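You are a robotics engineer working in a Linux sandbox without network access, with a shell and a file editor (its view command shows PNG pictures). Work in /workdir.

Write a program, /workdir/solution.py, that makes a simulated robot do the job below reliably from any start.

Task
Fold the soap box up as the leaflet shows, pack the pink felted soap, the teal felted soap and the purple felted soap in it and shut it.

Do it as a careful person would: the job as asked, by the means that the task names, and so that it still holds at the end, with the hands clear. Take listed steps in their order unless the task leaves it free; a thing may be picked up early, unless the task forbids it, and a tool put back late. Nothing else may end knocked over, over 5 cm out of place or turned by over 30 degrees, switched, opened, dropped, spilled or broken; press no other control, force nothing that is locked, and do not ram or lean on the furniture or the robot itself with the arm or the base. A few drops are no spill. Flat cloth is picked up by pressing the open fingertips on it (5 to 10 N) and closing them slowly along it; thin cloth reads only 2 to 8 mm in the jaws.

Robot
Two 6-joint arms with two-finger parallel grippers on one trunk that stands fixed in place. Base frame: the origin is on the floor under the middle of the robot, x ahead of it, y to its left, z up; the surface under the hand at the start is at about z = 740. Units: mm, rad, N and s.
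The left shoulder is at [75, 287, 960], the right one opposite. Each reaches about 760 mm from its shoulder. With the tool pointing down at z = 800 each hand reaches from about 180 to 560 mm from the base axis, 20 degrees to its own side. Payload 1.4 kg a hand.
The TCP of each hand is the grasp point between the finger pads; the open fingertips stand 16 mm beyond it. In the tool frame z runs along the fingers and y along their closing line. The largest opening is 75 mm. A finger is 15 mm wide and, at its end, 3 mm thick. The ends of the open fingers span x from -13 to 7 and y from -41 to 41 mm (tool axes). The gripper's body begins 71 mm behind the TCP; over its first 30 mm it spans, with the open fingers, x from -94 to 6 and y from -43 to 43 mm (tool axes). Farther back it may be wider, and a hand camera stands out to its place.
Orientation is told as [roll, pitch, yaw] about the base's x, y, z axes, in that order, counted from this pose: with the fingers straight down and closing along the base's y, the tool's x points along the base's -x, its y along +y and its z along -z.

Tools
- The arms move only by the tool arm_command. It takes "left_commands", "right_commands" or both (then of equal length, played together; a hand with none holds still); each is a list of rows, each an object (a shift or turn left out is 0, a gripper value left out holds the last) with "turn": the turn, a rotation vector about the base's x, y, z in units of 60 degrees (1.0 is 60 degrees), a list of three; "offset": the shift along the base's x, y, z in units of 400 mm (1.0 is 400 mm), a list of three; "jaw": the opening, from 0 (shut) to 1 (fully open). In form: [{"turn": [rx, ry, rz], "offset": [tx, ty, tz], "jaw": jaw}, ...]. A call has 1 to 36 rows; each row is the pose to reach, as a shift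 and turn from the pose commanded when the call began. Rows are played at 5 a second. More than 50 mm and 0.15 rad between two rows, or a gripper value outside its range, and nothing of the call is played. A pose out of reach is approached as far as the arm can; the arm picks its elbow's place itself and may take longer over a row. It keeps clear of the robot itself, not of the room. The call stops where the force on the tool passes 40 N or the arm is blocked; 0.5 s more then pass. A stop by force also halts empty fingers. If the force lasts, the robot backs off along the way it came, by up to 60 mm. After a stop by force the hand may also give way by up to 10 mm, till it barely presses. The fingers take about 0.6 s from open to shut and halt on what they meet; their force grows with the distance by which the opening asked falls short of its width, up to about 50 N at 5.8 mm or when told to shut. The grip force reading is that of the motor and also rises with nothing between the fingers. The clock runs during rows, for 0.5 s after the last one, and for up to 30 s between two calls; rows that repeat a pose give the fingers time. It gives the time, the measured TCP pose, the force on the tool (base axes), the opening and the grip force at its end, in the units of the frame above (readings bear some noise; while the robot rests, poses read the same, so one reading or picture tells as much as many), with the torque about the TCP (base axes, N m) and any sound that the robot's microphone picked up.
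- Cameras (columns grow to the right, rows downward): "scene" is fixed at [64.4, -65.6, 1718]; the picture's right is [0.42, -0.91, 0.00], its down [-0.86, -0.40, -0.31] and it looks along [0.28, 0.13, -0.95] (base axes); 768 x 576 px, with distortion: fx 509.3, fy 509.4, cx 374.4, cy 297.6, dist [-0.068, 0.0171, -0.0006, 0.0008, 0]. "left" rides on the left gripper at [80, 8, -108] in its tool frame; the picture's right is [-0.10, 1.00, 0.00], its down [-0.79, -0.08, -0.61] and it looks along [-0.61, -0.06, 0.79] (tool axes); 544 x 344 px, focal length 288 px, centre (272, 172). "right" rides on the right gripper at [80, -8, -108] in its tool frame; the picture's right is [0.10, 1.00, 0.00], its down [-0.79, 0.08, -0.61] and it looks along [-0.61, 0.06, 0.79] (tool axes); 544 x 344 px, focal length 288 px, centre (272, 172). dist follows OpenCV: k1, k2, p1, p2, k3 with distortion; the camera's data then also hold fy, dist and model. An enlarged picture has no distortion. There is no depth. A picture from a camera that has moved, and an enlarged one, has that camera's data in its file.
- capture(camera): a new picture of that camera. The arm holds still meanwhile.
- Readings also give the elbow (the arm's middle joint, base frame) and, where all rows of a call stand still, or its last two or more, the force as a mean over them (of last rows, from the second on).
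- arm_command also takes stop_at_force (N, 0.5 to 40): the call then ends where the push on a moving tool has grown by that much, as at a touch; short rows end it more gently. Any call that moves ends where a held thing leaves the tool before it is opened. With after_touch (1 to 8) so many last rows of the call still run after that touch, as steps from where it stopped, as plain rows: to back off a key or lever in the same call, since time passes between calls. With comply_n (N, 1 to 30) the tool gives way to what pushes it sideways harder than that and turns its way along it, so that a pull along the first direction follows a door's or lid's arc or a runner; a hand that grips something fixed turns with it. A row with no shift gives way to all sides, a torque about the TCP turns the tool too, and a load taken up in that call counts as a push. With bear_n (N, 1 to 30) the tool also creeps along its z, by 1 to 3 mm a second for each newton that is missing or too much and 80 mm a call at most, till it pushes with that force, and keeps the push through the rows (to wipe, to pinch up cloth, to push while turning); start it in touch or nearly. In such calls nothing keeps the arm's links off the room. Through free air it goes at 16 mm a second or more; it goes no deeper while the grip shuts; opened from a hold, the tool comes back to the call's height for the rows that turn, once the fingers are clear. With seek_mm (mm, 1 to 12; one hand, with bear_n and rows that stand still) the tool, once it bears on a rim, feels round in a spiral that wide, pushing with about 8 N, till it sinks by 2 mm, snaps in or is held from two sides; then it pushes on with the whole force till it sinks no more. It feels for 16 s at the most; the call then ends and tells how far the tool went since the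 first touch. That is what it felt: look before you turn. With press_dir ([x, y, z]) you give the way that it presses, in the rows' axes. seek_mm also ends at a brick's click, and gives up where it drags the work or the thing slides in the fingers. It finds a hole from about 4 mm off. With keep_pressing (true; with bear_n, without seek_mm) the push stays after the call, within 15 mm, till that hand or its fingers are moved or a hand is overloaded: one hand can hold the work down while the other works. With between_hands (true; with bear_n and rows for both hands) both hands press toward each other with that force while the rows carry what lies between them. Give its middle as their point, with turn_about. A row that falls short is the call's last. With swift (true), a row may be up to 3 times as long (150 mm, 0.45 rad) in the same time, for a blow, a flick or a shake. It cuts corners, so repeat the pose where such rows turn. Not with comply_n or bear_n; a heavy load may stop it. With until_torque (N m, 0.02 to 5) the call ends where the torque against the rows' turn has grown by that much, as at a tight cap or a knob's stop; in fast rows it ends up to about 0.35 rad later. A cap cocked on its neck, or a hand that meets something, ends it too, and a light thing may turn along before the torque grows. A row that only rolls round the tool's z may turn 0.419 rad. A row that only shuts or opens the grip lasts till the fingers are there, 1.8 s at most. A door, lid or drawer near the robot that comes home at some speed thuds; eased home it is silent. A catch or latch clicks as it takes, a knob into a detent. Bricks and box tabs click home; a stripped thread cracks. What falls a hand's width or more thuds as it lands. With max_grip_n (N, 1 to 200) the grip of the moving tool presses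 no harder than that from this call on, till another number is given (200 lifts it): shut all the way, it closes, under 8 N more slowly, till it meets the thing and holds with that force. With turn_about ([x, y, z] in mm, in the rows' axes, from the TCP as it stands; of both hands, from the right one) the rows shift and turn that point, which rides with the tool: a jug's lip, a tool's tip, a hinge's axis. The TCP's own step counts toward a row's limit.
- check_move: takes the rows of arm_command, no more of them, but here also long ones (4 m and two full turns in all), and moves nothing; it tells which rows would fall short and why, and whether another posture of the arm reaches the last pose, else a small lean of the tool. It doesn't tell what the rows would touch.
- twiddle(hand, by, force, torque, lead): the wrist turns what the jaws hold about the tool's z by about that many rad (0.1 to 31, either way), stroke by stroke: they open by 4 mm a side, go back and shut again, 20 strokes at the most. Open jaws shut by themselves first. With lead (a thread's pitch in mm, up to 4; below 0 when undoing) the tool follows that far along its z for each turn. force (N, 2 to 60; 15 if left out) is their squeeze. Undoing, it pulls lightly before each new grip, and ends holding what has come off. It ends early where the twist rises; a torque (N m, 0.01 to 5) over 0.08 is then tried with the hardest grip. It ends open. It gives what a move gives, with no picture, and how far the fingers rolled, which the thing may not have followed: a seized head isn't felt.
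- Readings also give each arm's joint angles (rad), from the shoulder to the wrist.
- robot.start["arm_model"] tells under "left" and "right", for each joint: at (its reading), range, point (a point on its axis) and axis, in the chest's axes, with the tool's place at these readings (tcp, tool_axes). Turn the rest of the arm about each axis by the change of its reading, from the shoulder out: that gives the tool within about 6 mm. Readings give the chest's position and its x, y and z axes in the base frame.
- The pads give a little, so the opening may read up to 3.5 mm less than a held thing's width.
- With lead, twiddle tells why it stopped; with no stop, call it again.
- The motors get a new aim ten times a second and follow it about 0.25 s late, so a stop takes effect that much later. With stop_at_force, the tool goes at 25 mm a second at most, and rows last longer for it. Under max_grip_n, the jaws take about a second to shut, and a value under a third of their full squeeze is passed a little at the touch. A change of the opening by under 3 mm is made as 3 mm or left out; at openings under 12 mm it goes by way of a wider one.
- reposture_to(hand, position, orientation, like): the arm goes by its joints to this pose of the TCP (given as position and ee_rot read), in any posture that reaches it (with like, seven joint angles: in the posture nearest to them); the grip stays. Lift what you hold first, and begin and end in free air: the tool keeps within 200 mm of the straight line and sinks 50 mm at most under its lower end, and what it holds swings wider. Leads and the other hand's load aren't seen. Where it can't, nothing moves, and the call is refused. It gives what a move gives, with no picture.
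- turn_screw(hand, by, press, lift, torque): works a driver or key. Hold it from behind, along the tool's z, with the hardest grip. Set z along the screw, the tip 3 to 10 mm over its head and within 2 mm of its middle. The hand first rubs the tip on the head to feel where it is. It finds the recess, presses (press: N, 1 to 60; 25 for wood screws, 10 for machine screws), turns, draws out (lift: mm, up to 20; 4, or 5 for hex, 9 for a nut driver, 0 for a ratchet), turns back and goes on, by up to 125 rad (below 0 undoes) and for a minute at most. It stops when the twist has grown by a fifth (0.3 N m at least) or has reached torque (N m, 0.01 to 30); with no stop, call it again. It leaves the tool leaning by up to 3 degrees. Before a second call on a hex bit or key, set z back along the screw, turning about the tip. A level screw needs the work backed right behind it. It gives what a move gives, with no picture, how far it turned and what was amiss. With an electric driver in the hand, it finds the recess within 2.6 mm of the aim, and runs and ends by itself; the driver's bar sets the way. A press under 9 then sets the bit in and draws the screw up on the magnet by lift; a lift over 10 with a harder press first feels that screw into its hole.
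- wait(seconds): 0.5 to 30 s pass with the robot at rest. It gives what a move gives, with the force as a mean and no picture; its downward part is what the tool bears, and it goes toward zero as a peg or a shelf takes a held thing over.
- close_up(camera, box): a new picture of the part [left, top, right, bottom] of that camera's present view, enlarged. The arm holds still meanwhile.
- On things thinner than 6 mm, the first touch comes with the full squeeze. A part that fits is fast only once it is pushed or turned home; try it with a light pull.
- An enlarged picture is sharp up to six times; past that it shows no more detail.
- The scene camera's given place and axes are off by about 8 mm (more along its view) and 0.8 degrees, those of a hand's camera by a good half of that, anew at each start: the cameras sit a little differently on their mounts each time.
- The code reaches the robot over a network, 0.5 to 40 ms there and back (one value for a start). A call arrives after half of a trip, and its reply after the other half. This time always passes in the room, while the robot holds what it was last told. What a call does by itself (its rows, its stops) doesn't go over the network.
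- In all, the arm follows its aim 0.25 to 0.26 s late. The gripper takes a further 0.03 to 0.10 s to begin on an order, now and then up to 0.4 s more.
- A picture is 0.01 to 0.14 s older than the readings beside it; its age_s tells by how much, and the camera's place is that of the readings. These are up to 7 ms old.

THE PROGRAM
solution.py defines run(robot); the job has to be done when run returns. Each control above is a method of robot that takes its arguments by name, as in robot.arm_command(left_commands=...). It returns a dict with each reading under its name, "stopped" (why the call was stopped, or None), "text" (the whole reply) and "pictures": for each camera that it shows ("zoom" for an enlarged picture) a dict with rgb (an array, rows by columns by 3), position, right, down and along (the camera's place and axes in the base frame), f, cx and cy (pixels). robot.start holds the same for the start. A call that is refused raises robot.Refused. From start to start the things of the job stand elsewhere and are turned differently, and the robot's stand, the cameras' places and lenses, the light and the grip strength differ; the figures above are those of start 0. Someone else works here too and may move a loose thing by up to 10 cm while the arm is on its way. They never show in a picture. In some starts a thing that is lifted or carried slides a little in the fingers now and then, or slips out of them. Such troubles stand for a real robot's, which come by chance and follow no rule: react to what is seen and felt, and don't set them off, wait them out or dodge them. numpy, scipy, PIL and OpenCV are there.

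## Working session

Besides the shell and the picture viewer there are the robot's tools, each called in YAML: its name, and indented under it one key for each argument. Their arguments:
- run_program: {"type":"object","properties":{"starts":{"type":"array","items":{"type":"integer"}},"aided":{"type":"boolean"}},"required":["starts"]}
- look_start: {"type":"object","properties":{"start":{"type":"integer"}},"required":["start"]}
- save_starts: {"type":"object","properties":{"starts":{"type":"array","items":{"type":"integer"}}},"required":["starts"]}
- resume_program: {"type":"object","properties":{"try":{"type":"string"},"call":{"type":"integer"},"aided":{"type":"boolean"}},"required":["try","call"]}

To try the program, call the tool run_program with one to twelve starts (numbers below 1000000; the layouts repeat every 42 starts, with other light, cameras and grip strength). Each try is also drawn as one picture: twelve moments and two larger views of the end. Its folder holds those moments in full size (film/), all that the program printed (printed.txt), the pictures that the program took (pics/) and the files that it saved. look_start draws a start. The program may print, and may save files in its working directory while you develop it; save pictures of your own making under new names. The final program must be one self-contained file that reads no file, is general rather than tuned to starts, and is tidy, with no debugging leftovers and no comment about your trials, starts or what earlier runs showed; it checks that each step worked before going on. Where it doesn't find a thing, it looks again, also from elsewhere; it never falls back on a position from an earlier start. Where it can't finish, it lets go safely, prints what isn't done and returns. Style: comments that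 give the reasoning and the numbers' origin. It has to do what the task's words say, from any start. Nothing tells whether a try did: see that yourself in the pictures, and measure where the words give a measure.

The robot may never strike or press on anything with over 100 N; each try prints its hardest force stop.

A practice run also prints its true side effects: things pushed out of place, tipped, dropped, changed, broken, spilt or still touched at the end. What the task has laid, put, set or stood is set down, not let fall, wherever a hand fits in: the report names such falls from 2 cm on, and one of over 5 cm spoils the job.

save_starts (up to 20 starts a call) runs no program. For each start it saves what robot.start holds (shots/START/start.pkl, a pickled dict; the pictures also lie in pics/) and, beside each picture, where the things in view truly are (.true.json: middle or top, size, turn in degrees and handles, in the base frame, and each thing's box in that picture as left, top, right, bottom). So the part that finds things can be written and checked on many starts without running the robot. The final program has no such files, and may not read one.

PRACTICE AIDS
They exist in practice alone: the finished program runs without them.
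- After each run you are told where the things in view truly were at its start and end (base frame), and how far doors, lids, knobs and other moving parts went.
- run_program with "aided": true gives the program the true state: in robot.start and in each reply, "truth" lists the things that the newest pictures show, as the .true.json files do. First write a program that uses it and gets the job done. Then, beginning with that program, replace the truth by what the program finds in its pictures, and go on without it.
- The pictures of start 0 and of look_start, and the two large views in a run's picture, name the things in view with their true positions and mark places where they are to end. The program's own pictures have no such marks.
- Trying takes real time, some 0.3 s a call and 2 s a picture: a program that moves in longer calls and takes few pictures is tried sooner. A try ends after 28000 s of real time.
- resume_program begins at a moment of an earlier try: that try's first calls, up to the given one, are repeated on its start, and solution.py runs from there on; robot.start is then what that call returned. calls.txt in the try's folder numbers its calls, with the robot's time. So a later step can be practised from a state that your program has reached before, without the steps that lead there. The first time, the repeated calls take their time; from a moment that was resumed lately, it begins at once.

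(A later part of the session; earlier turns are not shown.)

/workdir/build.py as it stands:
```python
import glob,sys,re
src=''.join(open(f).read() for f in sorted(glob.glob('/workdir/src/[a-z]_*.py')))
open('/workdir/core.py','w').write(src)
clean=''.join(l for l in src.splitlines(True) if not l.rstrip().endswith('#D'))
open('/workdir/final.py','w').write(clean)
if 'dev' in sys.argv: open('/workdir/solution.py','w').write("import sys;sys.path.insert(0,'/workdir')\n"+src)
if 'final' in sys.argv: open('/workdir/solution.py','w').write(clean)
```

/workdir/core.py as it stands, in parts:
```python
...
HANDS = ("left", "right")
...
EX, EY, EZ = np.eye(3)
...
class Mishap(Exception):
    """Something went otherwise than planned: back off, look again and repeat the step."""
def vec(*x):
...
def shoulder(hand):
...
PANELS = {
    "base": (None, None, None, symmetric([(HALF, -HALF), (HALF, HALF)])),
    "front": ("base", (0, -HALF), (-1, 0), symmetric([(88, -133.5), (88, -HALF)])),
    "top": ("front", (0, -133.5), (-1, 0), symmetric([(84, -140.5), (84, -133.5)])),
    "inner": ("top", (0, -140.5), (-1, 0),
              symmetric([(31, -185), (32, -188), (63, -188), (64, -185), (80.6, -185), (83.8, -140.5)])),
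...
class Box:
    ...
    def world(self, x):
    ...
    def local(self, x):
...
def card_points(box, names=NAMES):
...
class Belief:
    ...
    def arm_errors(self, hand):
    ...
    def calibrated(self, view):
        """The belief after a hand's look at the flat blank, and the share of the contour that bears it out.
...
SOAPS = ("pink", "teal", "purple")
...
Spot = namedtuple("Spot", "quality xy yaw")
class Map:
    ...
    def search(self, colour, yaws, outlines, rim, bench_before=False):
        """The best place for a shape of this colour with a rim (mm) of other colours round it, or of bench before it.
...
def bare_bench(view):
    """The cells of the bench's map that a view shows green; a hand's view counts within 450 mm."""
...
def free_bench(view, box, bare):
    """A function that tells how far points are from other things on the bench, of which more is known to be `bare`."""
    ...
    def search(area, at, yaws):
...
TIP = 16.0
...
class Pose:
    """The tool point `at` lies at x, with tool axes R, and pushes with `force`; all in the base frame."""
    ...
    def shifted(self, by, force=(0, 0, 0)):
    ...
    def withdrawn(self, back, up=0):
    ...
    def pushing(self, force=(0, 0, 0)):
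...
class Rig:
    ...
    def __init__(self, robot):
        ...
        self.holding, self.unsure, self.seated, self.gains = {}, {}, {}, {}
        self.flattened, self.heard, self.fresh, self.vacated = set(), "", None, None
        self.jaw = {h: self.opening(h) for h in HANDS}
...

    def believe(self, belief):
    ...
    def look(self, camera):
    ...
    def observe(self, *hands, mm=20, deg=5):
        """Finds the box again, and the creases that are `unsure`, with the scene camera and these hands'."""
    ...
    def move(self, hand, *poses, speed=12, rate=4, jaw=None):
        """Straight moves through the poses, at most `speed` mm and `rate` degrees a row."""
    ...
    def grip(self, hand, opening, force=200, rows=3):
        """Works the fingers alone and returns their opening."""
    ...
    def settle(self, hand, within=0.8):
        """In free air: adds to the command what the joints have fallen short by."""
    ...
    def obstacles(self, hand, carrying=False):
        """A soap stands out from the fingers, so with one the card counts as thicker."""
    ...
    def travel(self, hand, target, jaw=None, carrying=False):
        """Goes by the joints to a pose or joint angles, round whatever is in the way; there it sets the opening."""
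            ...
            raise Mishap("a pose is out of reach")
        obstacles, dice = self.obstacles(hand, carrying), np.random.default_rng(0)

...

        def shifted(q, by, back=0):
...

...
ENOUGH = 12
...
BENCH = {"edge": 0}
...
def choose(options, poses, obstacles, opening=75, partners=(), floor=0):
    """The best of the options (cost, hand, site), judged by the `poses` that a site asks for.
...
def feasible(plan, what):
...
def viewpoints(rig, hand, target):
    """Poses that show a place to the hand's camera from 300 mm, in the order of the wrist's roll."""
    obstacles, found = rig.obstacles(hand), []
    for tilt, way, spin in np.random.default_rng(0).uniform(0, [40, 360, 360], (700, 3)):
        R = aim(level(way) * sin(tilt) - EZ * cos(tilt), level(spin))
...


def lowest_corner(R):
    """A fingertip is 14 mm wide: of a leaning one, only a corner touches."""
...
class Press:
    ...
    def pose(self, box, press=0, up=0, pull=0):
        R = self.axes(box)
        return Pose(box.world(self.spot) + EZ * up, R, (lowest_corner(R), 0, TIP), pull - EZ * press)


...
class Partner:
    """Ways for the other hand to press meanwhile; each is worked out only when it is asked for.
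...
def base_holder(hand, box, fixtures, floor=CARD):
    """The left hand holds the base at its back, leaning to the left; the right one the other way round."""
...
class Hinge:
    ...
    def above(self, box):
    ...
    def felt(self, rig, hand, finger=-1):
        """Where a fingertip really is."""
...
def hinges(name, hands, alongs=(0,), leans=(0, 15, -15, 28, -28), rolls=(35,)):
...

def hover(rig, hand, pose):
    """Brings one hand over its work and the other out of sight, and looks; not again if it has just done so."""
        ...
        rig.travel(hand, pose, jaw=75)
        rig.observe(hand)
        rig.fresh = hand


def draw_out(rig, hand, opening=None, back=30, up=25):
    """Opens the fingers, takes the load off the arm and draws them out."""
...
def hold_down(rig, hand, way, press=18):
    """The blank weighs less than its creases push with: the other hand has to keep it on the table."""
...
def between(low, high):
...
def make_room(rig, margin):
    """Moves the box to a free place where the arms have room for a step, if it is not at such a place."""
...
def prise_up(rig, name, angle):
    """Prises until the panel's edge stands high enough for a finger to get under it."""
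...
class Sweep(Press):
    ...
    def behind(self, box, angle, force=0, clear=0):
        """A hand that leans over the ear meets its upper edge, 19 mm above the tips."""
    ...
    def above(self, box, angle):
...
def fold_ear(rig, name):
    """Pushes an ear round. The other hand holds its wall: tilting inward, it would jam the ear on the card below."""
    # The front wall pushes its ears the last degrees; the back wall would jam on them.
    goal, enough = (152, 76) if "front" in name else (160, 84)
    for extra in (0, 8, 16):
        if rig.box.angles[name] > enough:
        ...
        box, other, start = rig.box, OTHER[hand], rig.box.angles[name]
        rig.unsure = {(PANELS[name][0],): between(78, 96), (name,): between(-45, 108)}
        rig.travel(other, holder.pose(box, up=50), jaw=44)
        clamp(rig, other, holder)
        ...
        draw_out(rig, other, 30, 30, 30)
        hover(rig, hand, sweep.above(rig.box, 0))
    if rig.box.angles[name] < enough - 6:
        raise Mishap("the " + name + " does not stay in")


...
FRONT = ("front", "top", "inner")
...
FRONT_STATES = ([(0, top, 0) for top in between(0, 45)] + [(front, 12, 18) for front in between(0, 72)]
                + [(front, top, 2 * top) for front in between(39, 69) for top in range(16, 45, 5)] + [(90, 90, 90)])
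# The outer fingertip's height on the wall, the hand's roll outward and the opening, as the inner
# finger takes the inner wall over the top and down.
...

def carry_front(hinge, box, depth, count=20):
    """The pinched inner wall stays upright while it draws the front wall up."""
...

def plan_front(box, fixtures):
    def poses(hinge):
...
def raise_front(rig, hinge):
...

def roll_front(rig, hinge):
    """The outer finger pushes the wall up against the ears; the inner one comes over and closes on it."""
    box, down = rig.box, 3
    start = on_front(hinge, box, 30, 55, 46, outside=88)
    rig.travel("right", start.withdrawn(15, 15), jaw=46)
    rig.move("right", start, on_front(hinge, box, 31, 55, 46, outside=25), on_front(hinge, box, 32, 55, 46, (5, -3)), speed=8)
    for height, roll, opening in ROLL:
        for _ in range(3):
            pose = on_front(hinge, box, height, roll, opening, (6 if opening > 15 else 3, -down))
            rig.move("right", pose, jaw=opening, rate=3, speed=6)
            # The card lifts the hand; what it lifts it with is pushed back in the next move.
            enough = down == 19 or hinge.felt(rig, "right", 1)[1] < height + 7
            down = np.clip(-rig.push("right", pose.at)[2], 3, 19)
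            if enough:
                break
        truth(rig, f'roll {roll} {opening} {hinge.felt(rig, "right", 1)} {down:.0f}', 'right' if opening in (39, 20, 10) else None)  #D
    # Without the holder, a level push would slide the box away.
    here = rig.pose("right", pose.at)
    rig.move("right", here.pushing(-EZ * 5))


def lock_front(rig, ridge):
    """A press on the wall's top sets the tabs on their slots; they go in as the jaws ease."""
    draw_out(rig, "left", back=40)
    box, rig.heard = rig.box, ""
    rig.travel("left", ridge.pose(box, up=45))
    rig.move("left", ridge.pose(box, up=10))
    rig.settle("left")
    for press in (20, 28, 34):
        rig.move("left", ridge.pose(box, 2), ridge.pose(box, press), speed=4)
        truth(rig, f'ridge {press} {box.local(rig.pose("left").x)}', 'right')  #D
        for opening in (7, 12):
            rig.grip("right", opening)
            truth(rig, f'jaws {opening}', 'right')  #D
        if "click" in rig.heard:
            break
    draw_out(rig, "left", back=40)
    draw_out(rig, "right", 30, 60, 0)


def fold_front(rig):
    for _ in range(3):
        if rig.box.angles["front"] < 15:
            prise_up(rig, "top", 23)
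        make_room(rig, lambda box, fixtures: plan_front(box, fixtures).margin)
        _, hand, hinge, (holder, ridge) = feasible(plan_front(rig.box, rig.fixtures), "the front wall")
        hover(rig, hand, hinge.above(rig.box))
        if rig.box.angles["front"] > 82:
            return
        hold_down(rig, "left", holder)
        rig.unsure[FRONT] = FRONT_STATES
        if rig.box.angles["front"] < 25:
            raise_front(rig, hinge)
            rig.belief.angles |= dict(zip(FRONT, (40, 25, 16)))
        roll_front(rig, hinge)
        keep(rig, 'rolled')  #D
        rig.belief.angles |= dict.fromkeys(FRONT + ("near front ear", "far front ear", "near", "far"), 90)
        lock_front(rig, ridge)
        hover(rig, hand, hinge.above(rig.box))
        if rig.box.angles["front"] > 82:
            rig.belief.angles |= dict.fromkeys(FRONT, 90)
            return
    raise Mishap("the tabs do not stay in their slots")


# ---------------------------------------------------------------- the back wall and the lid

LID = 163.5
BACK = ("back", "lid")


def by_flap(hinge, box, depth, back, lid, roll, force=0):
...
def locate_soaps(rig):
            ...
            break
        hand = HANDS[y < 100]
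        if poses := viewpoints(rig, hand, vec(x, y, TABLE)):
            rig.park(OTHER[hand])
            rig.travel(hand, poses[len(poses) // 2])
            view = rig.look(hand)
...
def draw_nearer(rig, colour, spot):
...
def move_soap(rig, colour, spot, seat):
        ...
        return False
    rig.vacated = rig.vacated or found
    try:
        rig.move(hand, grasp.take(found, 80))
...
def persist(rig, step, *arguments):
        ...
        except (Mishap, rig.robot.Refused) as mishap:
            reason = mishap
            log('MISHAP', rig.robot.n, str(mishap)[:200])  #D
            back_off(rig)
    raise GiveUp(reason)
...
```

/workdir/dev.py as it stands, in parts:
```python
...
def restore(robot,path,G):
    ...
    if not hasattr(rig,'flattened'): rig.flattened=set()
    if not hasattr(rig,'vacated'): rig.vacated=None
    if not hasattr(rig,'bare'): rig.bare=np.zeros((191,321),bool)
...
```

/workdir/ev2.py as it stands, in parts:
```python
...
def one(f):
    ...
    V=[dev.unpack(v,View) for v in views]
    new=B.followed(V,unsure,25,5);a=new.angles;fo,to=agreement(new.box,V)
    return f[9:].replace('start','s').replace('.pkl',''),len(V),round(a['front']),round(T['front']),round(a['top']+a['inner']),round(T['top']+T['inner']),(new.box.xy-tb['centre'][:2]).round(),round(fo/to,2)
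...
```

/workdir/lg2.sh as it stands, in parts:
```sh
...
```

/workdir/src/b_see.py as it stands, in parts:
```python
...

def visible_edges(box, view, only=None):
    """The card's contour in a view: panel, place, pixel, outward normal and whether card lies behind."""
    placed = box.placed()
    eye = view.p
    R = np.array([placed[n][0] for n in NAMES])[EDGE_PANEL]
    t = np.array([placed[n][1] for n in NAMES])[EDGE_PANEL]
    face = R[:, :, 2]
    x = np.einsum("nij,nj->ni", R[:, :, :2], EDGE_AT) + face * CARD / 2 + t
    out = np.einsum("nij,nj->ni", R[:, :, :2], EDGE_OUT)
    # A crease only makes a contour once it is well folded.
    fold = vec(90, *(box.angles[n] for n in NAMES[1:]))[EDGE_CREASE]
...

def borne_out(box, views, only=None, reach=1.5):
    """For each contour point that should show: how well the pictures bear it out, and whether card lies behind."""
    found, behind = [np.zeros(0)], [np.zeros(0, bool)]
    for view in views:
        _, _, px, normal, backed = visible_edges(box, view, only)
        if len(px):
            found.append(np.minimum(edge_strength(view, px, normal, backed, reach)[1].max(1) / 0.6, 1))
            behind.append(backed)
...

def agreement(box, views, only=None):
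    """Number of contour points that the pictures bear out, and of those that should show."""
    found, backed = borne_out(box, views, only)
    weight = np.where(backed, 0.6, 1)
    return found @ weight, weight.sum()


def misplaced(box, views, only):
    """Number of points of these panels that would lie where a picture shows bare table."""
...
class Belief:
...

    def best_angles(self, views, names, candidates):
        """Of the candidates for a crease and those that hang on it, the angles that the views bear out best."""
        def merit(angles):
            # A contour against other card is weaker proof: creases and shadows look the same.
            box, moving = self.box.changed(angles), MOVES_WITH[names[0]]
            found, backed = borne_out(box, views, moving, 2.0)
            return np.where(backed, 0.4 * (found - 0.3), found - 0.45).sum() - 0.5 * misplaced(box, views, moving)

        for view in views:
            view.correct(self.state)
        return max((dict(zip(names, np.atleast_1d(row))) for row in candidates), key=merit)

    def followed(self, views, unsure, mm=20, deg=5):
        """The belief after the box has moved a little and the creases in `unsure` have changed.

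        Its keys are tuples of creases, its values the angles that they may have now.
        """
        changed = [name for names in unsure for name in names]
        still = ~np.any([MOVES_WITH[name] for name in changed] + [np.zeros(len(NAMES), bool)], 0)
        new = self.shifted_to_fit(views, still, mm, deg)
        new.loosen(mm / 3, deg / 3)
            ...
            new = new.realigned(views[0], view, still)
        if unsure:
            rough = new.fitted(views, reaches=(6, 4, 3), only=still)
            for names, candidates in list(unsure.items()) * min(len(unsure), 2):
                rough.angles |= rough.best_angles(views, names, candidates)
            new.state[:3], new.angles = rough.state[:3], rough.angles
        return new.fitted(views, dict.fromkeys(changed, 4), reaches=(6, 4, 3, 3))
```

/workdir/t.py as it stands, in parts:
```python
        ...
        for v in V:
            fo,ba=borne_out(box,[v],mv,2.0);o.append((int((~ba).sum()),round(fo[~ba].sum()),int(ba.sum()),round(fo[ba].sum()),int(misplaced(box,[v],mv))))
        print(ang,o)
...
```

View /workdir/o.png

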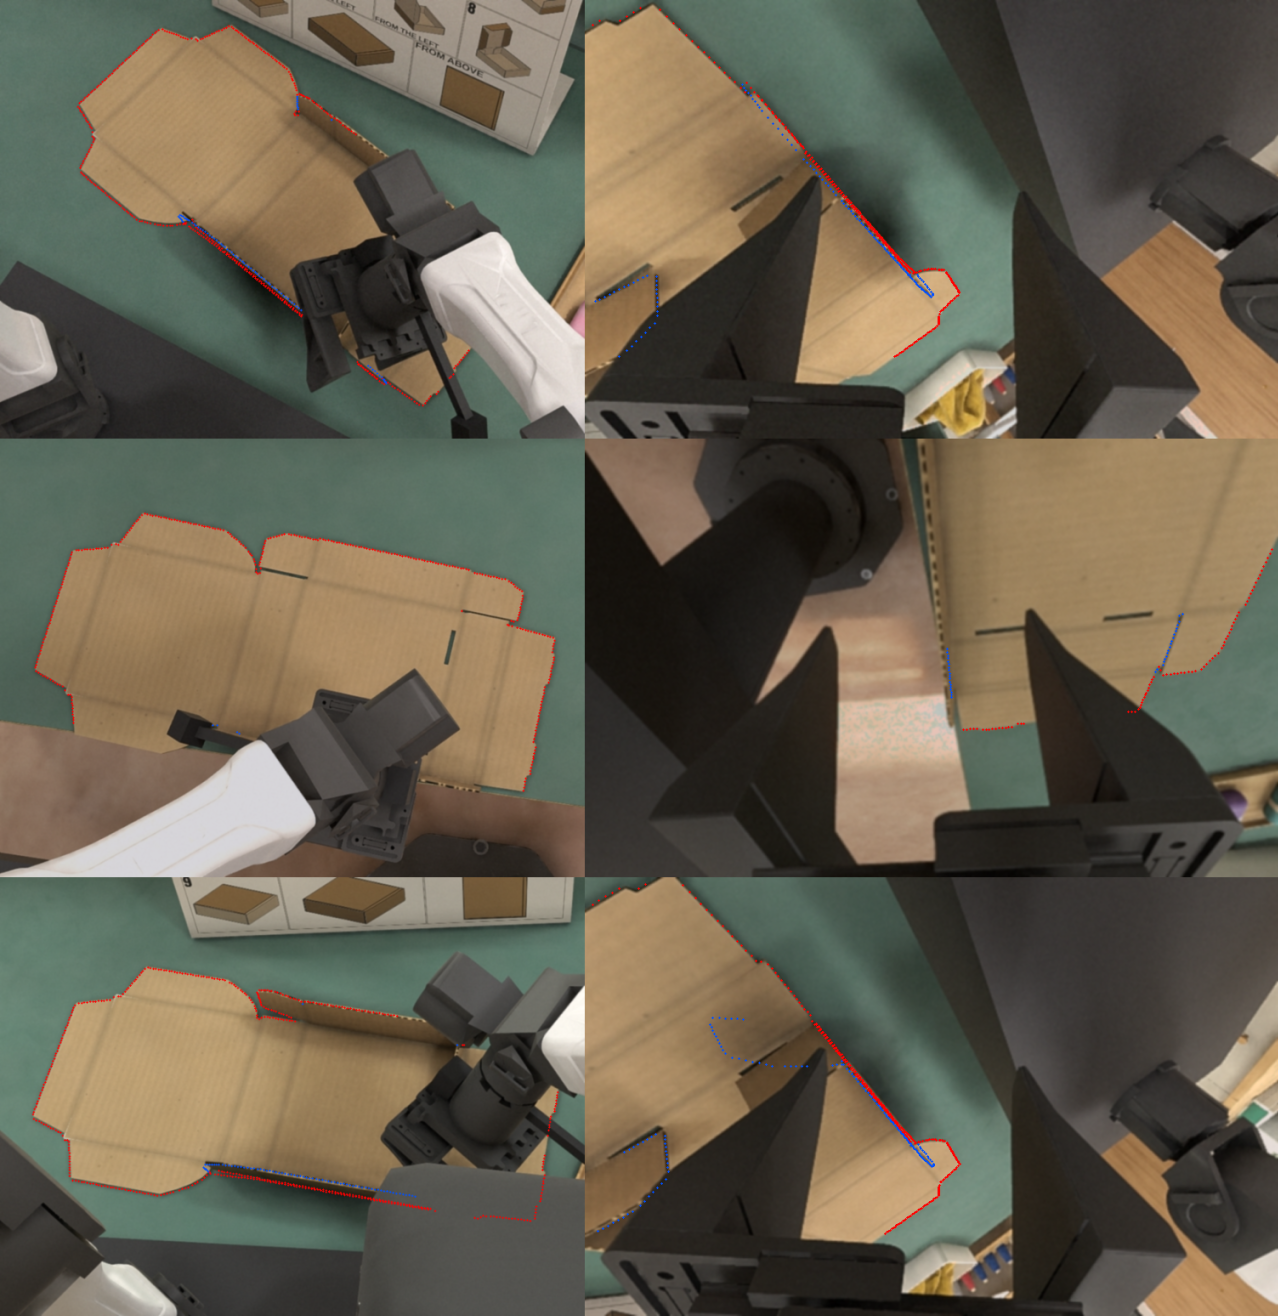

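```bash
cd /workdir; python3 - <<'E'
from ed import *
fn('b','borne_out','''
def borne_out(box, views, only=None, reach=1.5):
    """For each contour point that should show: its pixel, how well the picture bears it out, and if card lies behind."""
    for view in views:
        _, _, px, normal, backed = visible_edges(box, view, only)
        yield px, np.minimum(edge_strength(view, px, normal, backed, reach)[1].max(1) / 0.6, 1), backed
''')
fn('b','agreement','''
def agreement(box, views, only=None):
    """Number of contour points that the pictures bear out, and of those that should show."""
    _, found, backed = map(np.concatenate, zip(*borne_out(box, views, only)))
    weight = np.where(backed, 0.6, 1)
    return found @ weight, weight.sum()
''')
fn('b','best_angles','''
    def best_angles(self, views, names, candidates):
        """Of the candidates for a crease and those that hang on it, the angles that the views bear out best."""
        moving, others = MOVES_WITH[names[0]], []
        for view in views:
            view.correct(self.state)
            others.append(view.project(edge_places(self.box)[0][~moving[EDGE_PANEL] & (EDGE_CREASE == 0)]))

        def merit(angles):
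            box = self.box.changed(angles)
            score = -0.5 * misplaced(box, views, moving)
            for (px, found, backed), other in zip(borne_out(box, views, moving, 2.0), others):
                # A contour against other card is weak proof, as creases and shadows look the same;
                # one that falls on another panel's edge is none.
                proof = np.where(backed, 0.4 * (found - 0.3), found - 0.45)
                score += np.minimum(proof, np.where(cdist(px, other).min(1) < 3.5, 0, 1)).sum()
            return score

        return max((dict(zip(names, np.atleast_1d(row))) for row in candidates), key=merit)
''')
sub('b','''def visible_edges(box, view, only=None):
    """The card's contour in a view: panel, place, pixel, outward normal and whether card lies behind."""
    placed = box.placed()
    eye = view.p
    R = np.array([placed[n][0] for n in NAMES])[EDGE_PANEL]
    t = np.array([placed[n][1] for n in NAMES])[EDGE_PANEL]
    face = R[:, :, 2]
    x = np.einsum("nij,nj->ni", R[:, :, :2], EDGE_AT) + face * CARD / 2 + t
    out = np.einsum("nij,nj->ni", R[:, :, :2], EDGE_OUT)
''','''def edge_places(box):
    """For each point of the panels' borders: its place, its outward normal and its panel's normal."""
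    R, t = (np.array(part)[EDGE_PANEL] for part in zip(*box.placed().values()))
    face = R[:, :, 2]
    return np.einsum("nij,nj->ni", R[:, :, :2], EDGE_AT) + face * CARD / 2 + t, np.einsum("nij,nj->ni", R[:, :, :2], EDGE_OUT), face


def visible_edges(box, view, only=None):
    """The card's contour in a view: panel, place, pixel, outward normal and whether card lies behind."""
    placed, eye = box.placed(), view.p
    x, out, face = edge_places(box)
''')
sub('f',"for top in range(16, 45, 5)] + [(90, 90, 90)])","for top in range(16, 45, 5)]\n                + [(front, 90, 90) for front in np.arange(84, 97, 1.5)])")
E
python3 build.py dev; cp ev_new.txt ev_old.txt; python3 ev.py 098_start1 098_start2 > ev_new.txt; head -1 ev_new.txt; cat > cmp.py <<'E'
import re
o=open('ev_old.txt').read().split('\n')[1].split();n=open('ev_new.txt').read().split('\n')[1].split()
f=lambda l:[x for x in l if not re.search(':(front|top|inner)=',x)]
print('gone',*[x[3:] for x in f(o) if x not in n]);print('new',*[x[3:] for x in f(n) if x not in o]);print('both',*[x[3:] for x in f(n) if x in o])
E
python3 cmp.py; python3 ev2.py | grep -v s10/
```

```text
470 median 1.0 >4: 138 >8: 111
gone s1/v0183:near=77(72) s10/v0325:FBE=102(96) s18/v0387:NFE=0(97) s18/v0411:NFE=0(103) s18/v0439:NFE=0(103) s18/v0464:NFE=0(103) s18/v0486:NFE=-1(103) s18/v0514:NFE=0(103) s28/v0063:near=37(24) s28/v0125:near=60(82) s28/v0125:NBE=8(0) s28/v0138:near=92(82) s28/v0932:FW=85(94)
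new s1/v0200:NFE=-21(0) s11/v0222:NFE=6(0) s18/v0363:NFE=45(89) s18/v0411:NFE=96(103) s18/v0439:NFE=98(103) s18/v0514:NFE=97(103) s28/v0125:NBE=-45(0) s28/v0138:near=87(82)
both s1/v0307:FFE=98(90) s1/v0860:FW=14(6) s1/v1071:lid=84(94) s1/v1078:lid=80(94) s10/v0146:NFE=-45(0) s11/v0389:NFE=99(94) s11/v0824:NW=32(26) s11/v1127:lid=88(93) s12/v0324:FBE=-45(-1) s12/v0341:FBE=-45(-1) s12/v0395:NFE=108(102) s14/v1010:lid=1(6) s14/v1119:lid=88(93) s23/v0147:NBE=-45(0) s23/v0284:FBE=-6(0) s23/v0337:NFE=100(94) s24/v0336:NFE=44(89) s24/v0359:NFE=93(98) s28/v0246:FBE=-45(0) s28/v0788:NW=39(27) s28/v0852:FW=17(7) s28/v1084:lid=89(94)
s7/v0595 2 90 89 180 179 [-2. -3.] 0.89 
s9/v0656 2 91 90 179 179 [-1.  2.] 0.95 
s1/v0584 1 45 92 129 102 [ 1. -0.] 0.88 <<<
s1/v0646 2 88 89 181 179 [ 2. -0.] 0.9 
s11/v0609 1 47 84 123 118 [-7.  2.] 0.65 <<<
s11/v0684 2 90 90 180 179 [-1. -1.] 0.85 
s14/v0546 1 64 94 50 93 [  1. -15.] 0.53 <<<
s14/v0548 1 53 94 51 93 [ 2. -2.] 0.77 <<<
s14/v0636 2 91 90 179 179 [ 2. -1.] 0.9 
s23/v0585 2 84 55 176 61 [ -1. -26.] 0.5 <<<
s23/v0590 1 54 55 64 61 [-2. -1.] 0.83 
s23/v0670 2 90 89 180 179 [ 0. -2.] 0.82 
s24/v0615 2 93 90 186 179 [-2. -4.] 0.76 
s24/v0673 1 0 90 0 180 [-2. -6.] 0.61 <<<
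s24/v0725 1 0 90 0 180 [-2. -6.] 0.6 <<<
s24/v0785 1 0 90 0 180 [-2. -6.] 0.61 <<<
s24/v0837 1 88 90 178 181 [-4.  2.] 0.96 
s28/v0554 1 52 92 116 96 [-8. -1.] 0.67 <<<
s28/v0633 2 41 54 53 112 [-4. 24.] 0.38 <<<
s28/v0638 1 47 54 50 112 [-6. 33.] 0.37 
s28/v0640 1 53 54 109 112 [-6. -0.] 0.69 
s28/v0696 2 91 90 180 179 [-1. -1.] 0.84 
```

```bash
cd /workdir; python3 - <<'E'
from ed import *
sub('b','''        if unsure:
            rough = new.fitted(views, reaches=(6, 4, 3), only=still)
            for names, candidates in list(unsure.items()) * min(len(unsure), 2):
                rough.angles |= rough.best_angles(views, names, candidates)
            new.state[:3], new.angles = rough.state[:3], rough.angles
        return new.fitted(views, dict.fromkeys(changed, 4), reaches=(6, 4, 3, 3))''','''
        def refined(belief):
            return belief.fitted(views, dict.fromkeys(changed, 4), reaches=(6, 4, 3, 3))

        def merit(belief):
            box = refined(belief).box
            return sum(proof(*seen).sum() for _, *seen in borne_out(box, views)) - 0.5 * misplaced(box, views, ~still)

        if not unsure:
            return refined(new)
        rough, sought = new.fitted(views, reaches=(6, 4, 3), only=still), new.copy()
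        for names, candidates in list(unsure.items()) * min(len(unsure), 2):
            rough.angles |= rough.best_angles(views, names, candidates)
        sought.state[:3], sought.angles = rough.state[:3], rough.angles
        # The search is misled where the other panels tell the box's place badly; the expected angles compete with it.
        return refined(max(sought, new, key=merit))''')
sub('b','''                # A contour against other card is weak proof, as creases and shadows look the same;
                # one that falls on another panel's edge is none.
                proof = np.where(backed, 0.4 * (found - 0.3), found - 0.45)
                score += np.minimum(proof, np.where(cdist(px, other).min(1) < 3.5, 0, 1)).sum()
''','''                # A contour that falls on another panel's edge proves nothing.
                score += np.minimum(proof(found, backed), cdist(px, other).min(1) > 3.5).sum()
''')
sub('b','''def misplaced(''','''def proof(found, backed):
    """A contour against other card is weaker proof: creases and shadows look the same."""
    return np.where(backed, 0.4 * (found - 0.3), found - 0.45)


def misplaced(''')
sub('ev.py',"    new=B.followed(","    for k in U:\n        if 'ear' in k and T[k]>60: B.angles[k]=88\n    if U==['back','lid'] and T['lid']>85: B.angles|={'back':88,'lid':93}\n    new=B.followed(")
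sub('ev2.py',"    V=[","    B.angles|=dict.fromkeys(FRONT,90)\n    V=[")
E
python3 build.py dev; cp ev_new.txt ev_old.txt; python3 ev.py 098_start1 098_start2 > ev_new.txt; head -1 ev_new.txt; python3 cmp.py; python3 ev2.py | grep -v s10/; ./lg2.sh 098_start1 'STEP 12' 200
```

```text
470 median 1.0 >4: 137 >8: 105
gone s1/v0200:NFE=-21(0) s1/v0307:FFE=98(90) s1/v1071:lid=84(94) s10/v0146:NFE=-45(0) s11/v0389:NFE=99(94) s11/v1127:lid=88(93) s18/v0363:NFE=45(89) s18/v0411:NFE=96(103) s18/v0439:NFE=98(103) s18/v0514:NFE=97(103) s24/v0359:NFE=93(98)
new s1/v0183:near=91(72) s10/v0175:far=13(20) s10/v0325:FBE=88(96) s11/v0202:near=88(72) s11/v0250:far=7(14) s12/v0192:near=91(82) s12/v0192:NBE=9(0) s12/v0208:near=92(83) s18/v0181:near=87(82) s18/v0387:NFE=86(97) s18/v0411:NFE=93(103) s18/v0439:NFE=88(103) s18/v0486:NFE=87(103) s18/v0514:NFE=87(103) s18/v0538:NFE=91(104) s23/v0147:near=91(84) s23/v0223:far=14(21) s24/v0359:NFE=90(98)
both s1/v0860:FW=14(6) s1/v1078:lid=80(94) s11/v0222:NFE=6(0) s11/v0824:NW=32(26) s12/v0324:FBE=-45(-1) s12/v0341:FBE=-45(-1) s12/v0395:NFE=108(102) s14/v1010:lid=1(6) s14/v1119:lid=88(93) s23/v0147:NBE=-45(0) s23/v0284:FBE=-6(0) s23/v0337:NFE=100(94) s24/v0336:NFE=44(89) s28/v0125:NBE=-45(0) s28/v0138:near=87(82) s28/v0246:FBE=-45(0) s28/v0788:NW=39(27) s28/v0852:FW=17(7) s28/v1084:lid=89(94)
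s7/v0595 2 90 89 180 179 [-2. -3.] 0.89 
s9/v0656 2 91 90 179 179 [-1.  2.] 0.95 
s1/v0584 1 45 92 129 102 [ 1. -0.] 0.87 <<<
s1/v0646 2 88 89 181 179 [ 2. -0.] 0.9 
s11/v0609 1 47 84 123 118 [-7.  2.] 0.65 <<<
s11/v0684 2 90 90 180 179 [-1. -1.] 0.85 
s14/v0546 1 64 94 50 93 [  1. -15.] 0.53 <<<
s14/v0548 1 53 94 51 93 [ 2. -2.] 0.77 <<<
s14/v0636 2 91 90 179 179 [ 2. -1.] 0.9 
s23/v0585 2 84 55 176 61 [ -1. -26.] 0.5 <<<
s23/v0590 1 54 55 64 61 [-2. -1.] 0.83 
s23/v0670 2 90 89 180 179 [ 0. -2.] 0.82 
s24/v0615 2 93 90 176 179 [-4. -7.] 0.82 
s24/v0673 1 88 90 178 180 [-3.  1.] 0.96 
s24/v0725 1 94 90 180 180 [ -4. -12.] 0.82 
s24/v0785 1 94 90 180 180 [ -4. -12.] 0.83 
s24/v0837 1 88 90 178 181 [-4.  2.] 0.96 
s28/v0554 1 52 92 116 96 [-8. -1.] 0.67 <<<
s28/v0633 2 41 54 53 112 [-4. 24.] 0.38 <<<
s28/v0638 1 47 54 50 112 [-6. 33.] 0.37 
s28/v0640 1 53 54 109 112 [-6. -0.] 0.69 
s28/v0696 2 91 90 180 179 [-1. -1.] 0.84 
STEP 12 shutting the lid
plan the lid 20.2 left {a: 0, f: 1, l: 0, r: 35}
plan the flap 37.0 right {a: 0, f: -1, l: 15, r: 35}
1048   seen 430 102 -2 lid=66 !top=90 0.80 | (430 103 -1) back=91 lid=65
1056 stop [52.6 92.2] [-22.2  92. ] (430 103 -1) lid=71
1058 in [74.2 94.8] [24.8 92.4] (430 107 -1) NBE=91 back=85 flap=92 lid=74 FBE=91
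1060 down [68.2 68.5] [20.2 57.1] (430 108 -1) NBE=89 lid=85 FBE=89
1064 home [56.8 46.1] [-18.2  45.4] (430 108 -1) NBE=93 back=90 flap=88 lid=92 FBE=93
1071   seen 433 107 -1 back=87 lid=85 !NBE=100 !top=90 0.68 | (430 108 -1) back=88 flap=86
plan the lid 20.2 left {a: 0, f: 1, l: 0, r: 35}
plan the flap 37.0 right {a: 0, f: -1, l: 15, r: 35}
1078   seen 428 107 -2 lid=75 !NBE=100 !top=90 !FBE=99 0.65 | (430 108 -1) 
1089 stop [53.4 93.9] [-21.4  93.7] (430 108 -1) 
1091 in [90.  92.2] [40.4 87.6] (430 108 -1) 
1093 down [79.9 70.4] [31.9 57.2] (430 108 -1) 
1097 home [51.3 43.8] [-23.5  44.3] (430 108 -1) lid=94
1104   seen 431 108 -1 back=87 lid=91 !NBE=100 !top=90 !FBE=99 0.77 | (430 108 -1) 
1110 END (430 108 -1) 
DONE t 2077.2
```

```bash
cd /workdir; python3 - <<'E'
from ed import *
sub('b','''        # The search is misled where the other panels tell the box's place badly; the expected angles compete with it.
        return refined(max(sought, new, key=merit))''','''        # With a whole wall or the lid left out, the box's place may be some millimetres off and mislead the search.
        return refined(max(sought, new, key=merit) if max(map(len, unsure)) > 1 else sought)''')
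sub('ev.py',"if 'ear' in k","if ' ear' in k")

# ---- ears
sub('f','''    # The front wall pushes its ears the last degrees; the back wall would jam on them.
    goal, enough = (152, 76) if "front" in name else (160, 84)
    for extra in (0, 8, 16):''','''    # The back wall would jam on an ear that stands out. A front ear has to spring against its wall,
    # or the inner wall comes down on top of it.
    goal, enough = (137, 72) if "front" in name else (160, 84)
    for extra in (0, 8, 16):''')
sub('f','''        rig.unsure = {(PANELS[name][0],): between(78, 96), (name,): between(-45, 108)}
''','''        rig.unsure = unsure = {(PANELS[name][0],): between(78, 96), (name,): between(-45, 108)}
''')
sub('f','''        hover(rig, hand, sweep.above(rig.box, 0))
''','''        hover(rig, hand, sweep.above(rig.box, 0))
        if rig.box.angles[name] < enough:
            look_again(rig, hand, rig.box.world(sweep.spot), unsure)
''')
sub('f','''def draw_out(''','''def look_again(rig, hand, place, unsure):
    """Judges these creases anew, from a viewpoint in which the fingers hide less."""
    if poses := viewpoints(rig, hand, place):
        rig.travel(hand, min(poses, key=lambda pose: pose.R[2, 0] * 0.61 + pose.R[2, 2] * -0.79 * -1))
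        rig.unsure = unsure
        rig.observe(hand)


def draw_out(''')
E
python3 - <<'E'
import sys;sys.path.insert(0,'/workdir')
from ed import *
sub('f','min(poses, key=lambda pose: pose.R[2, 0] * 0.61 + pose.R[2, 2] * -0.79 * -1)','poses[len(poses) // 2]')
s=open('/workdir/src/f_fold.py').read()
a=s.index("# The outer fingertip's height on the wall");b=s.index('def carry_front')
s=s[:a]+'''# The outer fingertip's height on the wall, the hand's roll outward, the opening and the push inward, as the
# inner finger takes the inner wall over the top and down. While that passes the ears the push is light:
# each degree that the wall leans in swings them in by eight.
ROLL = [(25, 55, 56, 3.5), (25, 45, 51, 2.5), (26, 30, 44, 2), (27, 15, 38, 2), (27, 5, 33, 3), (24, 0, 26, 4.5),
        (21, 0, 19, 5), (20, 0, 13, 3)]
LOCKED = dict.fromkeys(FRONT + ("near", "far", "near front ear", "far front ear"), 90)


'''+s[b:]
open('/workdir/src/f_fold.py','w').write(s)
fn('f','plan_front','''
class Ridge(Press):
    """The fingertips' 14 mm edge lies level across the wall's top, so that it meets the highest line and stays on it."""

    def __init__(self, end, tilt, slant, flip):
        away = 90 - end * (90 - slant)
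        super().__init__((66 * end, -81, 53), tilt, away, away + flip)


def plan_front(box, fixtures):
    def poses(hinge):
        return ([hinge.above(box), *carry_front(hinge, box, 25, 3), on_front(hinge, box, *ROLL[0][:3], outside=88)]
                + [on_front(hinge, box, *stage[:3], (4, -7)) for stage in (ROLL[0], ROLL[3], (8, 0, 10))])

    ridges = [Ridge(end, tilt, slant, flip)
              for slant, tilt, end, flip in itertools.product((30, 15, 42, 0, 54), (25, 35, 15, 43), (1, -1), (0, 180))]
    ridge = Partner("left", box.changed(LOCKED), fixtures, ridges, 28, NAMES[1:], slice(-1, None))
    return choose(hinges("front", ["right"], leans=(24, -24, 32, -32, 15, -15)), poses, fixtures, 50,
                  [base_holder("left", box, fixtures), ridge], 22)
''')
fn('f','roll_front','''
def roll_front(rig, hinge):
    """The outer finger pushes the wall up against the ears; the inner one comes over and closes on it.

    Returns whether the inner wall has got down past the ears.
    """
    box, wall, more, down = rig.box, -1.4, 0, 3

    def stand(height, roll, opening, push, short=0):
        return on_front(hinge, box, height, roll, opening, (push, -down * bool(push)), short - wall)

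    start = stand(*ROLL[0][:3], 0, 87)
    rig.travel("right", start.withdrawn(15, 15), jaw=ROLL[0][2])
    rig.move("right", start, speed=8)
    # The wrist gives 6 mm to a newton and the tip rises as it does: aimed short of the wall, it would go over the top.
    for _ in range(3):
        rig.move("right", stand(*ROLL[0][:3], 0, 22), stand(*ROLL[0]), speed=8)
        short = hinge.felt(rig, "right", 1)[0] - wall
        truth(rig, f'touch {hinge.felt(rig, "right", 1)}', 'right')  #D
        wall = np.clip(wall + short * (short > -2), -5, 10)
        if short < 4:
            break
    for height, roll, opening, push in ROLL[1:]:
        for _ in range(4):
            pose = stand(height, roll, opening, push + more)
            rig.move("right", pose, jaw=opening, rate=3, speed=6)
            inward, up = hinge.felt(rig, "right", 1)
            # The card lifts the hand, and the wall may lean out: both are answered in the next move.
            down = np.clip(-rig.push("right", pose.at)[2], 3, 12 if roll else 16)
            more += inward < wall - 4 and more < 3
            if up < height + 7 and inward > wall - 4:
                break
        truth(rig, f'roll {roll} {opening} {hinge.felt(rig, "right", 1)} {down:.0f} {more}', 'right')  #D
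        if up > 42:
            return False
    rig.grip("right", 0, 12, 6)
    # Without the holder, a level push would slide the box away.
    rig.move("right", rig.pose("right", pose.at).pushing(-EZ * 5))
    return rig.opening("right") < 14
''')
fn('f','lock_front','''
def lock_front(rig, ridge):
    """A light grip holds the tabs over their slots, and a press on the wall's top sends them in.

    A hard grip draws the tabs to the slots more surely, but it holds the top up.
    """
    draw_out(rig, "left", back=40)
    box = rig.box
    rig.travel("left", ridge.pose(box, up=45))
    for press, aside in ((22, 0), (28, 0), (28, -4), (28, 4)):
        def at(press, up=0):
            pose = ridge.pose(box, press, up)
            return pose.shifted(box.R @ EY * aside, pose.force)

        rig.move("left", at(0, 10))
        rig.settle("left")
        rig.move("left", at(2), at(press), speed=4)
        truth(rig, f'ridge {press} {box.local(rig.pose("left").x)} {rig.opening("right")}', 'right')  #D
        for opening, force in ((0, 30), (13, 12), (0, 10)):
            if "click" not in rig.heard:
                rig.grip("right", opening, force, 5)
                truth(rig, f'jaws {opening} {force} {rig.opening("right")}', 'right')  #D
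        rig.move("left", rig.pose("left"), at(0, 10), speed=6)
        if "click" in rig.heard:
            return
''')
fn('f','fold_front','''
def fold_front(rig):
    """The tabs may also stand on the base and hold by friction: only their click tells that they are in."""
    for _ in range(5):
        if rig.box.angles["top"] > 70 and "click" in rig.heard:
            rig.belief.angles |= LOCKED
            return
        if rig.box.angles["front"] < 15:
            prise_up(rig, "top", 23)
        make_room(rig, lambda box, fixtures: plan_front(box, fixtures).margin)
        _, hand, hinge, (holder, ridge) = feasible(plan_front(rig.box, rig.fixtures), "the front wall")
        hover(rig, hand, hinge.above(rig.box))
        hold_down(rig, "left", holder)
        rig.unsure[FRONT] = FRONT_STATES
        if rig.box.angles["front"] < 25:
            raise_front(rig, hinge)
            rig.belief.angles |= dict(zip(FRONT, (40, 12, 18)))
        keep(rig, 'raised%d' % rig.robot.n)  #D
        rolled = roll_front(rig, hinge)
        rig.belief.angles |= dict.fromkeys(FRONT, 90)
        if rolled:
            keep(rig, 'rolled%d' % rig.robot.n)  #D
            lock_front(rig, ridge)
        if "click" in rig.heard:
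            rig.belief.angles |= LOCKED
        # A wall that is not locked springs back as the jaws open, and would push the box away.
        draw_out(rig, "right", 30 if "click" in rig.heard else 60, 60, 0)
        draw_out(rig, "left", back=40)
        hover(rig, hand, hinge.above(rig.box), 30)
    raise Mishap("the tabs do not stay in their slots")
''')
sub('f','def hover(rig, hand, pose):','def hover(rig, hand, pose, mm=20):')
sub('f','''        rig.observe(hand)
        rig.fresh = hand''','''        rig.observe(hand, mm=mm)
        rig.fresh = hand''')
sub('e','''        return Pose(box.world(self.spot) + EZ * up, R, (lowest_corner(R), 0, TIP), pull - EZ * press)''','''        return Pose(box.world(self.spot) + EZ * up, R, (lowest_corner(R), 0, TIP), pull - EZ * press)''')

# ---- survey
sub('h','''    for view in views:
        belief, match = rig.belief.calibrated(view)
        rig.believe(belief)
        log(' calibrate', hand, match * 100, np.degrees(rig.belief.arm_errors(hand)[:6]), rig.belief.arm_errors(hand)[6:9], rig.box.xy, tips is None)  #D
        if match < 0.65:
            raise Mishap("the blank is not where it was")
        view.correct(belief.state)
        rig.bare |= bare_bench(view)
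''','''    poor = 0
    for view in views:
        belief, match = rig.belief.calibrated(view)
        log(' calibrate', hand, match * 100, np.degrees(belief.arm_errors(hand)[:6]), belief.arm_errors(hand)[6:9], rig.box.xy, tips is None)  #D
        poor += match < 0.65
        if match > 0.55:
            rig.believe(belief)
            view.correct(belief.state)
            rig.bare |= bare_bench(view)
    if poor > 1:
        raise Mishap("the blank is not where it was")
''')
sub('e','np.random.default_rng(0).uniform(0, [40, 360, 360], (700, 3))','np.random.default_rng(rig.mishaps).uniform(0, [40, 360, 360], (700, 3))')
sub('d','''self.flattened, self.heard, self.fresh, self.vacated = set(), "", None, None''','''self.flattened, self.heard, self.fresh, self.mishaps = set(), "", None, 0''')
sub('d','obstacles, dice = self.obstacles(hand, carrying), np.random.default_rng(0)','obstacles, dice = self.obstacles(hand, carrying), np.random.default_rng(self.mishaps)')
sub('h','''            reason = mishap
''','''            reason = mishap
            rig.mishaps += 1
''')
sub('/workdir/dev.py',"    if not hasattr(rig,'vacated'): rig.vacated=None","    if not hasattr(rig,'mishaps'): rig.mishaps=0")

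# ---- packing
sub('g','hand = HANDS[y < 100]','hand = "right" if y < 100 else "left"')
sub('g','''    rig.vacated = rig.vacated or found
''','')
fn('g','pack','''
def next_place(rig, colour, spots, seat):
    """The seat; or, if no grasp suits both ends of the way, a place at which the grasp can be changed."""
    box, spot = rig.box, spots[colour]

    def margin(start, end):
        return plan_grasp(box, rig.fixtures, start, end).margin

    def stops():
        if not rig.seated:
            yield from SEATS[:0:-1]
        room = free_bench(rig.look("scene"), box, rig.bare)
        taken = np.vstack([card_points(box)[:, :2], *(other.xy for other in spots.values())])
        places = [vec(x, y) for x, y in itertools.product(range(330, 511, 45), range(-340, 1, 48))]
        places = [xy for xy in places if xy[0] > BENCH["edge"] + 70 and room(xy[None]) > 70 and cdist([xy], taken).min() > 105]
        for xy in sorted(places, key=lambda xy: np.linalg.norm(xy - [400, -130]))[:5]:
            yield from ((*box.local([*xy, 0])[:2], yaw) for yaw in (90, 45, 135, 0))

    best, top = seat, margin(spot, seat)
    for stop in stops() if top < 4 else ():
        there = Spot(1, box.world([*stop[:2], 0])[:2], box.yaw + stop[2])
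        if np.linalg.norm(there.xy - spot.xy) > 30 and (first := margin(spot, stop)) > top + 3:
            both = min(first, margin(there, seat)) - 3
            best, top = (stop, both) if both > top else (best, top)
        if top >= 4:
            break
    return best


def pack(rig):
    """Nearest first, which clears the tray for sliding the farther ones; one that lies askew in the box before all."""
    def margin(colour, seat):
        return plan_grasp(rig.box, rig.fixtures, spots[colour], seat).margin

    last = None
    for _ in range(14):
        make_room(rig, room_to_finish)
        spots = locate_soaps(rig)
        in_box = {colour: abs(rig.box.local([*spot.xy, 0])[:2]).max() < 70 for colour, spot in spots.items()}
        rig.seated = {colour: seat for colour, seat in rig.seated.items() if in_box[colour]}
        if len(rig.seated) == len(SOAPS):
            return
        last = colour = min((colour for colour in SOAPS if colour not in rig.seated), key=lambda colour: (
            not in_box[colour], colour != last, np.linalg.norm(spots[colour].xy - shoulder("right")[:2])))
        if spots[colour].xy[0] > 520 and margin(colour, None) < 6:
            draw_nearer(rig, colour, spots[colour])
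            continue
        free = [seat for seat in SEATS if seat not in rig.seated.values()]
        seat = free[0] if free[0] == SEATS[0] else max(free, key=lambda seat: min(margin(colour, seat), ENOUGH))
        place = next_place(rig, colour, spots, seat)
        if move_soap(rig, colour, spots[colour], place) and place == seat:
            rig.seated[colour] = seat
    raise Mishap("the soaps will not go in")
''')
E
python3 build.py dev; python3 ev.py 098_start1 098_start2 > ev_new.txt; python3 cmp.py | head -2; cat > t.py <<'E'
import core,dev,time,numpy as np
from core import *
import glob
for s in (1,10,11,12,14,18,23,24,28):
    rig=dev.offline(f'098_start{s}/s5',vars(core));t=time.time()
    p=plan_front(rig.box,rig.fixtures);print(s,rig.box.xy.round(),round(rig.box.yaw),round(p.margin,1),*map(dev.brief,(p.site,*p.partners)),round(time.time()-t,1))
E
python3 t.py; cat chain.py | head -50
```

```text
gone s1/v1071:lid=84(94) s11/v1127:lid=88(93) s18/v0363:NFE=45(89) s18/v0411:NFE=96(103)
new s18/v0411:NFE=93(103)
1 [447. 171.] 4 -6.4 {'along': 0, 'flip': -1, 'lean': 24, 'roll': 35} {'tilt': 30, 'away': 90, 'spin': 60} {'tilt': 43, 'away': 126, 'spin': 126} 0.1
10 [367. 249.] -6 2.6 {'along': 0, 'flip': -1, 'lean': 32, 'roll': 35} {'tilt': 30, 'away': 90, 'spin': 60} {'tilt': 15, 'away': 30, 'spin': 30} 0.1
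11 [440. 124.] -11 -10.2 {'along': 0, 'flip': -1, 'lean': 15, 'roll': 35} {'tilt': 30, 'away': 90, 'spin': 60} {'tilt': 43, 'away': 126, 'spin': 126} 0.1
12 [395. 126.] -5 -0.8 {'along': 0, 'flip': -1, 'lean': 32, 'roll': 35} {'tilt': 30, 'away': 90, 'spin': 60} {'tilt': 25, 'away': 54, 'spin': 54} 0.1
14 [381. 127.] -5 -1.4 {'along': 0, 'flip': -1, 'lean': 32, 'roll': 35} {'tilt': 30, 'away': 90, 'spin': 60} {'tilt': 25, 'away': 54, 'spin': 54} 0.1
18 [367. 194.] -11 1.4 {'along': 0, 'flip': -1, 'lean': 32, 'roll': 35} {'tilt': 30, 'away': 90, 'spin': 60} {'tilt': 15, 'away': 30, 'spin': 30} 0.1
23 [360. 131.] -12 -11.0 {'along': 0, 'flip': -1, 'lean': 24, 'roll': 35} {'tilt': 30, 'away': 90, 'spin': 60} {'tilt': 15, 'away': 30, 'spin': 30} 0.1
24 [328. 189.] -7 -14.3 {'along': 0, 'flip': -1, 'lean': 15, 'roll': 35} {'tilt': 30, 'away': 90, 'spin': 60} {'tilt': 35, 'away': 54, 'spin': 54} 0.1
28 [396. 123.] -7 -23.3 {'along': 0, 'flip': -1, 'lean': 24, 'roll': 35} {'tilt': 30, 'away': 90, 'spin': 60} {'tilt': 25, 'away': 165, 'spin': 345} 0.1
import sys,pickle,time,core,dev,io
from core import *
from lay import truth as tr
G=vars(core)
def rect_dist(c,yaw,half):
    R=turn(EZ,yaw)[:2,:2]
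    return lambda x: np.linalg.norm(np.maximum(abs((x[:,:2]-c)@R)-half,0),axis=1)
def one(s):
    st=pickle.load(open(f'shots/{s}/start.pkl','rb'));T=tr(s)
    v=View(st['pictures']['scene'],'scene',1,0);v.balance(white_balance([v]))
    v.cover(np.vstack([arm_spheres(h,np.array(st[h+'_joint angles'])[[0,1,3,4,5,6]]) for h in HANDS]))
    lf=find_leaflet(v);BENCH['edge']=bench_edge(v,bare_bench(v))
    if 'leaflet' in T: lf=Spot(1,vec(*T['leaflet']['centre'][:2])-[48,0],T['leaflet']['yaw']+90)
    so=[T[c+' felted soap'] for c in SOAPS if c+' felted soap' in T]
    tray=rect_dist(np.mean([t['centre'][:2] for t in so],0),so[0]['yaw'],vec(65,135))
    leaf=rect_dist(lf.xy+[40,0],lf.yaw,vec(40,210))
    G['free_bench']=lambda *a:(lambda x:np.minimum(tray(x),leaf(x)))
    class R:
        fixtures=leaflet_spheres(lf);home=None;bare=None
        box=Box(T['soap box']['centre'][:2],T['soap box']['yaw'])
        park=observe=look=lambda *a,**k:None
    r=R();out=[f'{s} e{BENCH["edge"]:.0f} lf{lf.xy[0]:.0f}({lf.quality:.1f})']
    def mv(k):
        def f(rig,t,*a):
            rig.box=t;out.append(f'[{k}{t.xy[0]:.0f},{t.xy[1]:.0f},{t.yaw:.0f}]')
        return f
    G['drag'],G['slide']=mv('d'),mv('S')
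    def need(tag,m,then={}):
        make_room(r,m);x=m(r.box,r.fixtures)
        if x<2: out.append(f'{tag}:{x:.0f}')
        r.box=r.box.changed(then)
    def panel(rig,n,end=86):
        for st_,a in ((prise,27),(overbend,72),(flatten,end)): need(n+st_.__name__[:2],lambda b,f:plan_stroke(b,f,n,st_).margin,{n:a})
    G['fold_upright']=panel
    fold_sides(r)
    for n in ('far front ear','near front ear','far back ear','near back ear'): need(dev.short(n),lambda b,f:plan_ear(b,f,n).margin,{n:92})
    need('top',lambda b,f:plan_stroke(b,f,'top',prise).margin,{'top':25})
    need('front',lambda b,f:plan_front(b,f).margin,dict.fromkeys(FRONT,90))
    need('flap',lambda b,f:plan_stroke(b,f,'flap',prise).margin,{'flap':25})
    need('back',lambda b,f:plan_back(b,f).margin,{'flap':42,'back':5})
    panel(r,'near wing',94);panel(r,'far wing',94)
    need('fin',room_to_finish)
    print(*out,flush=True)
dev.D.out=io.StringIO()
for s in map(int,sys.argv[1:]):
    try: one(s)
    except Exception as e: print(s,'ERR',repr(e))
```

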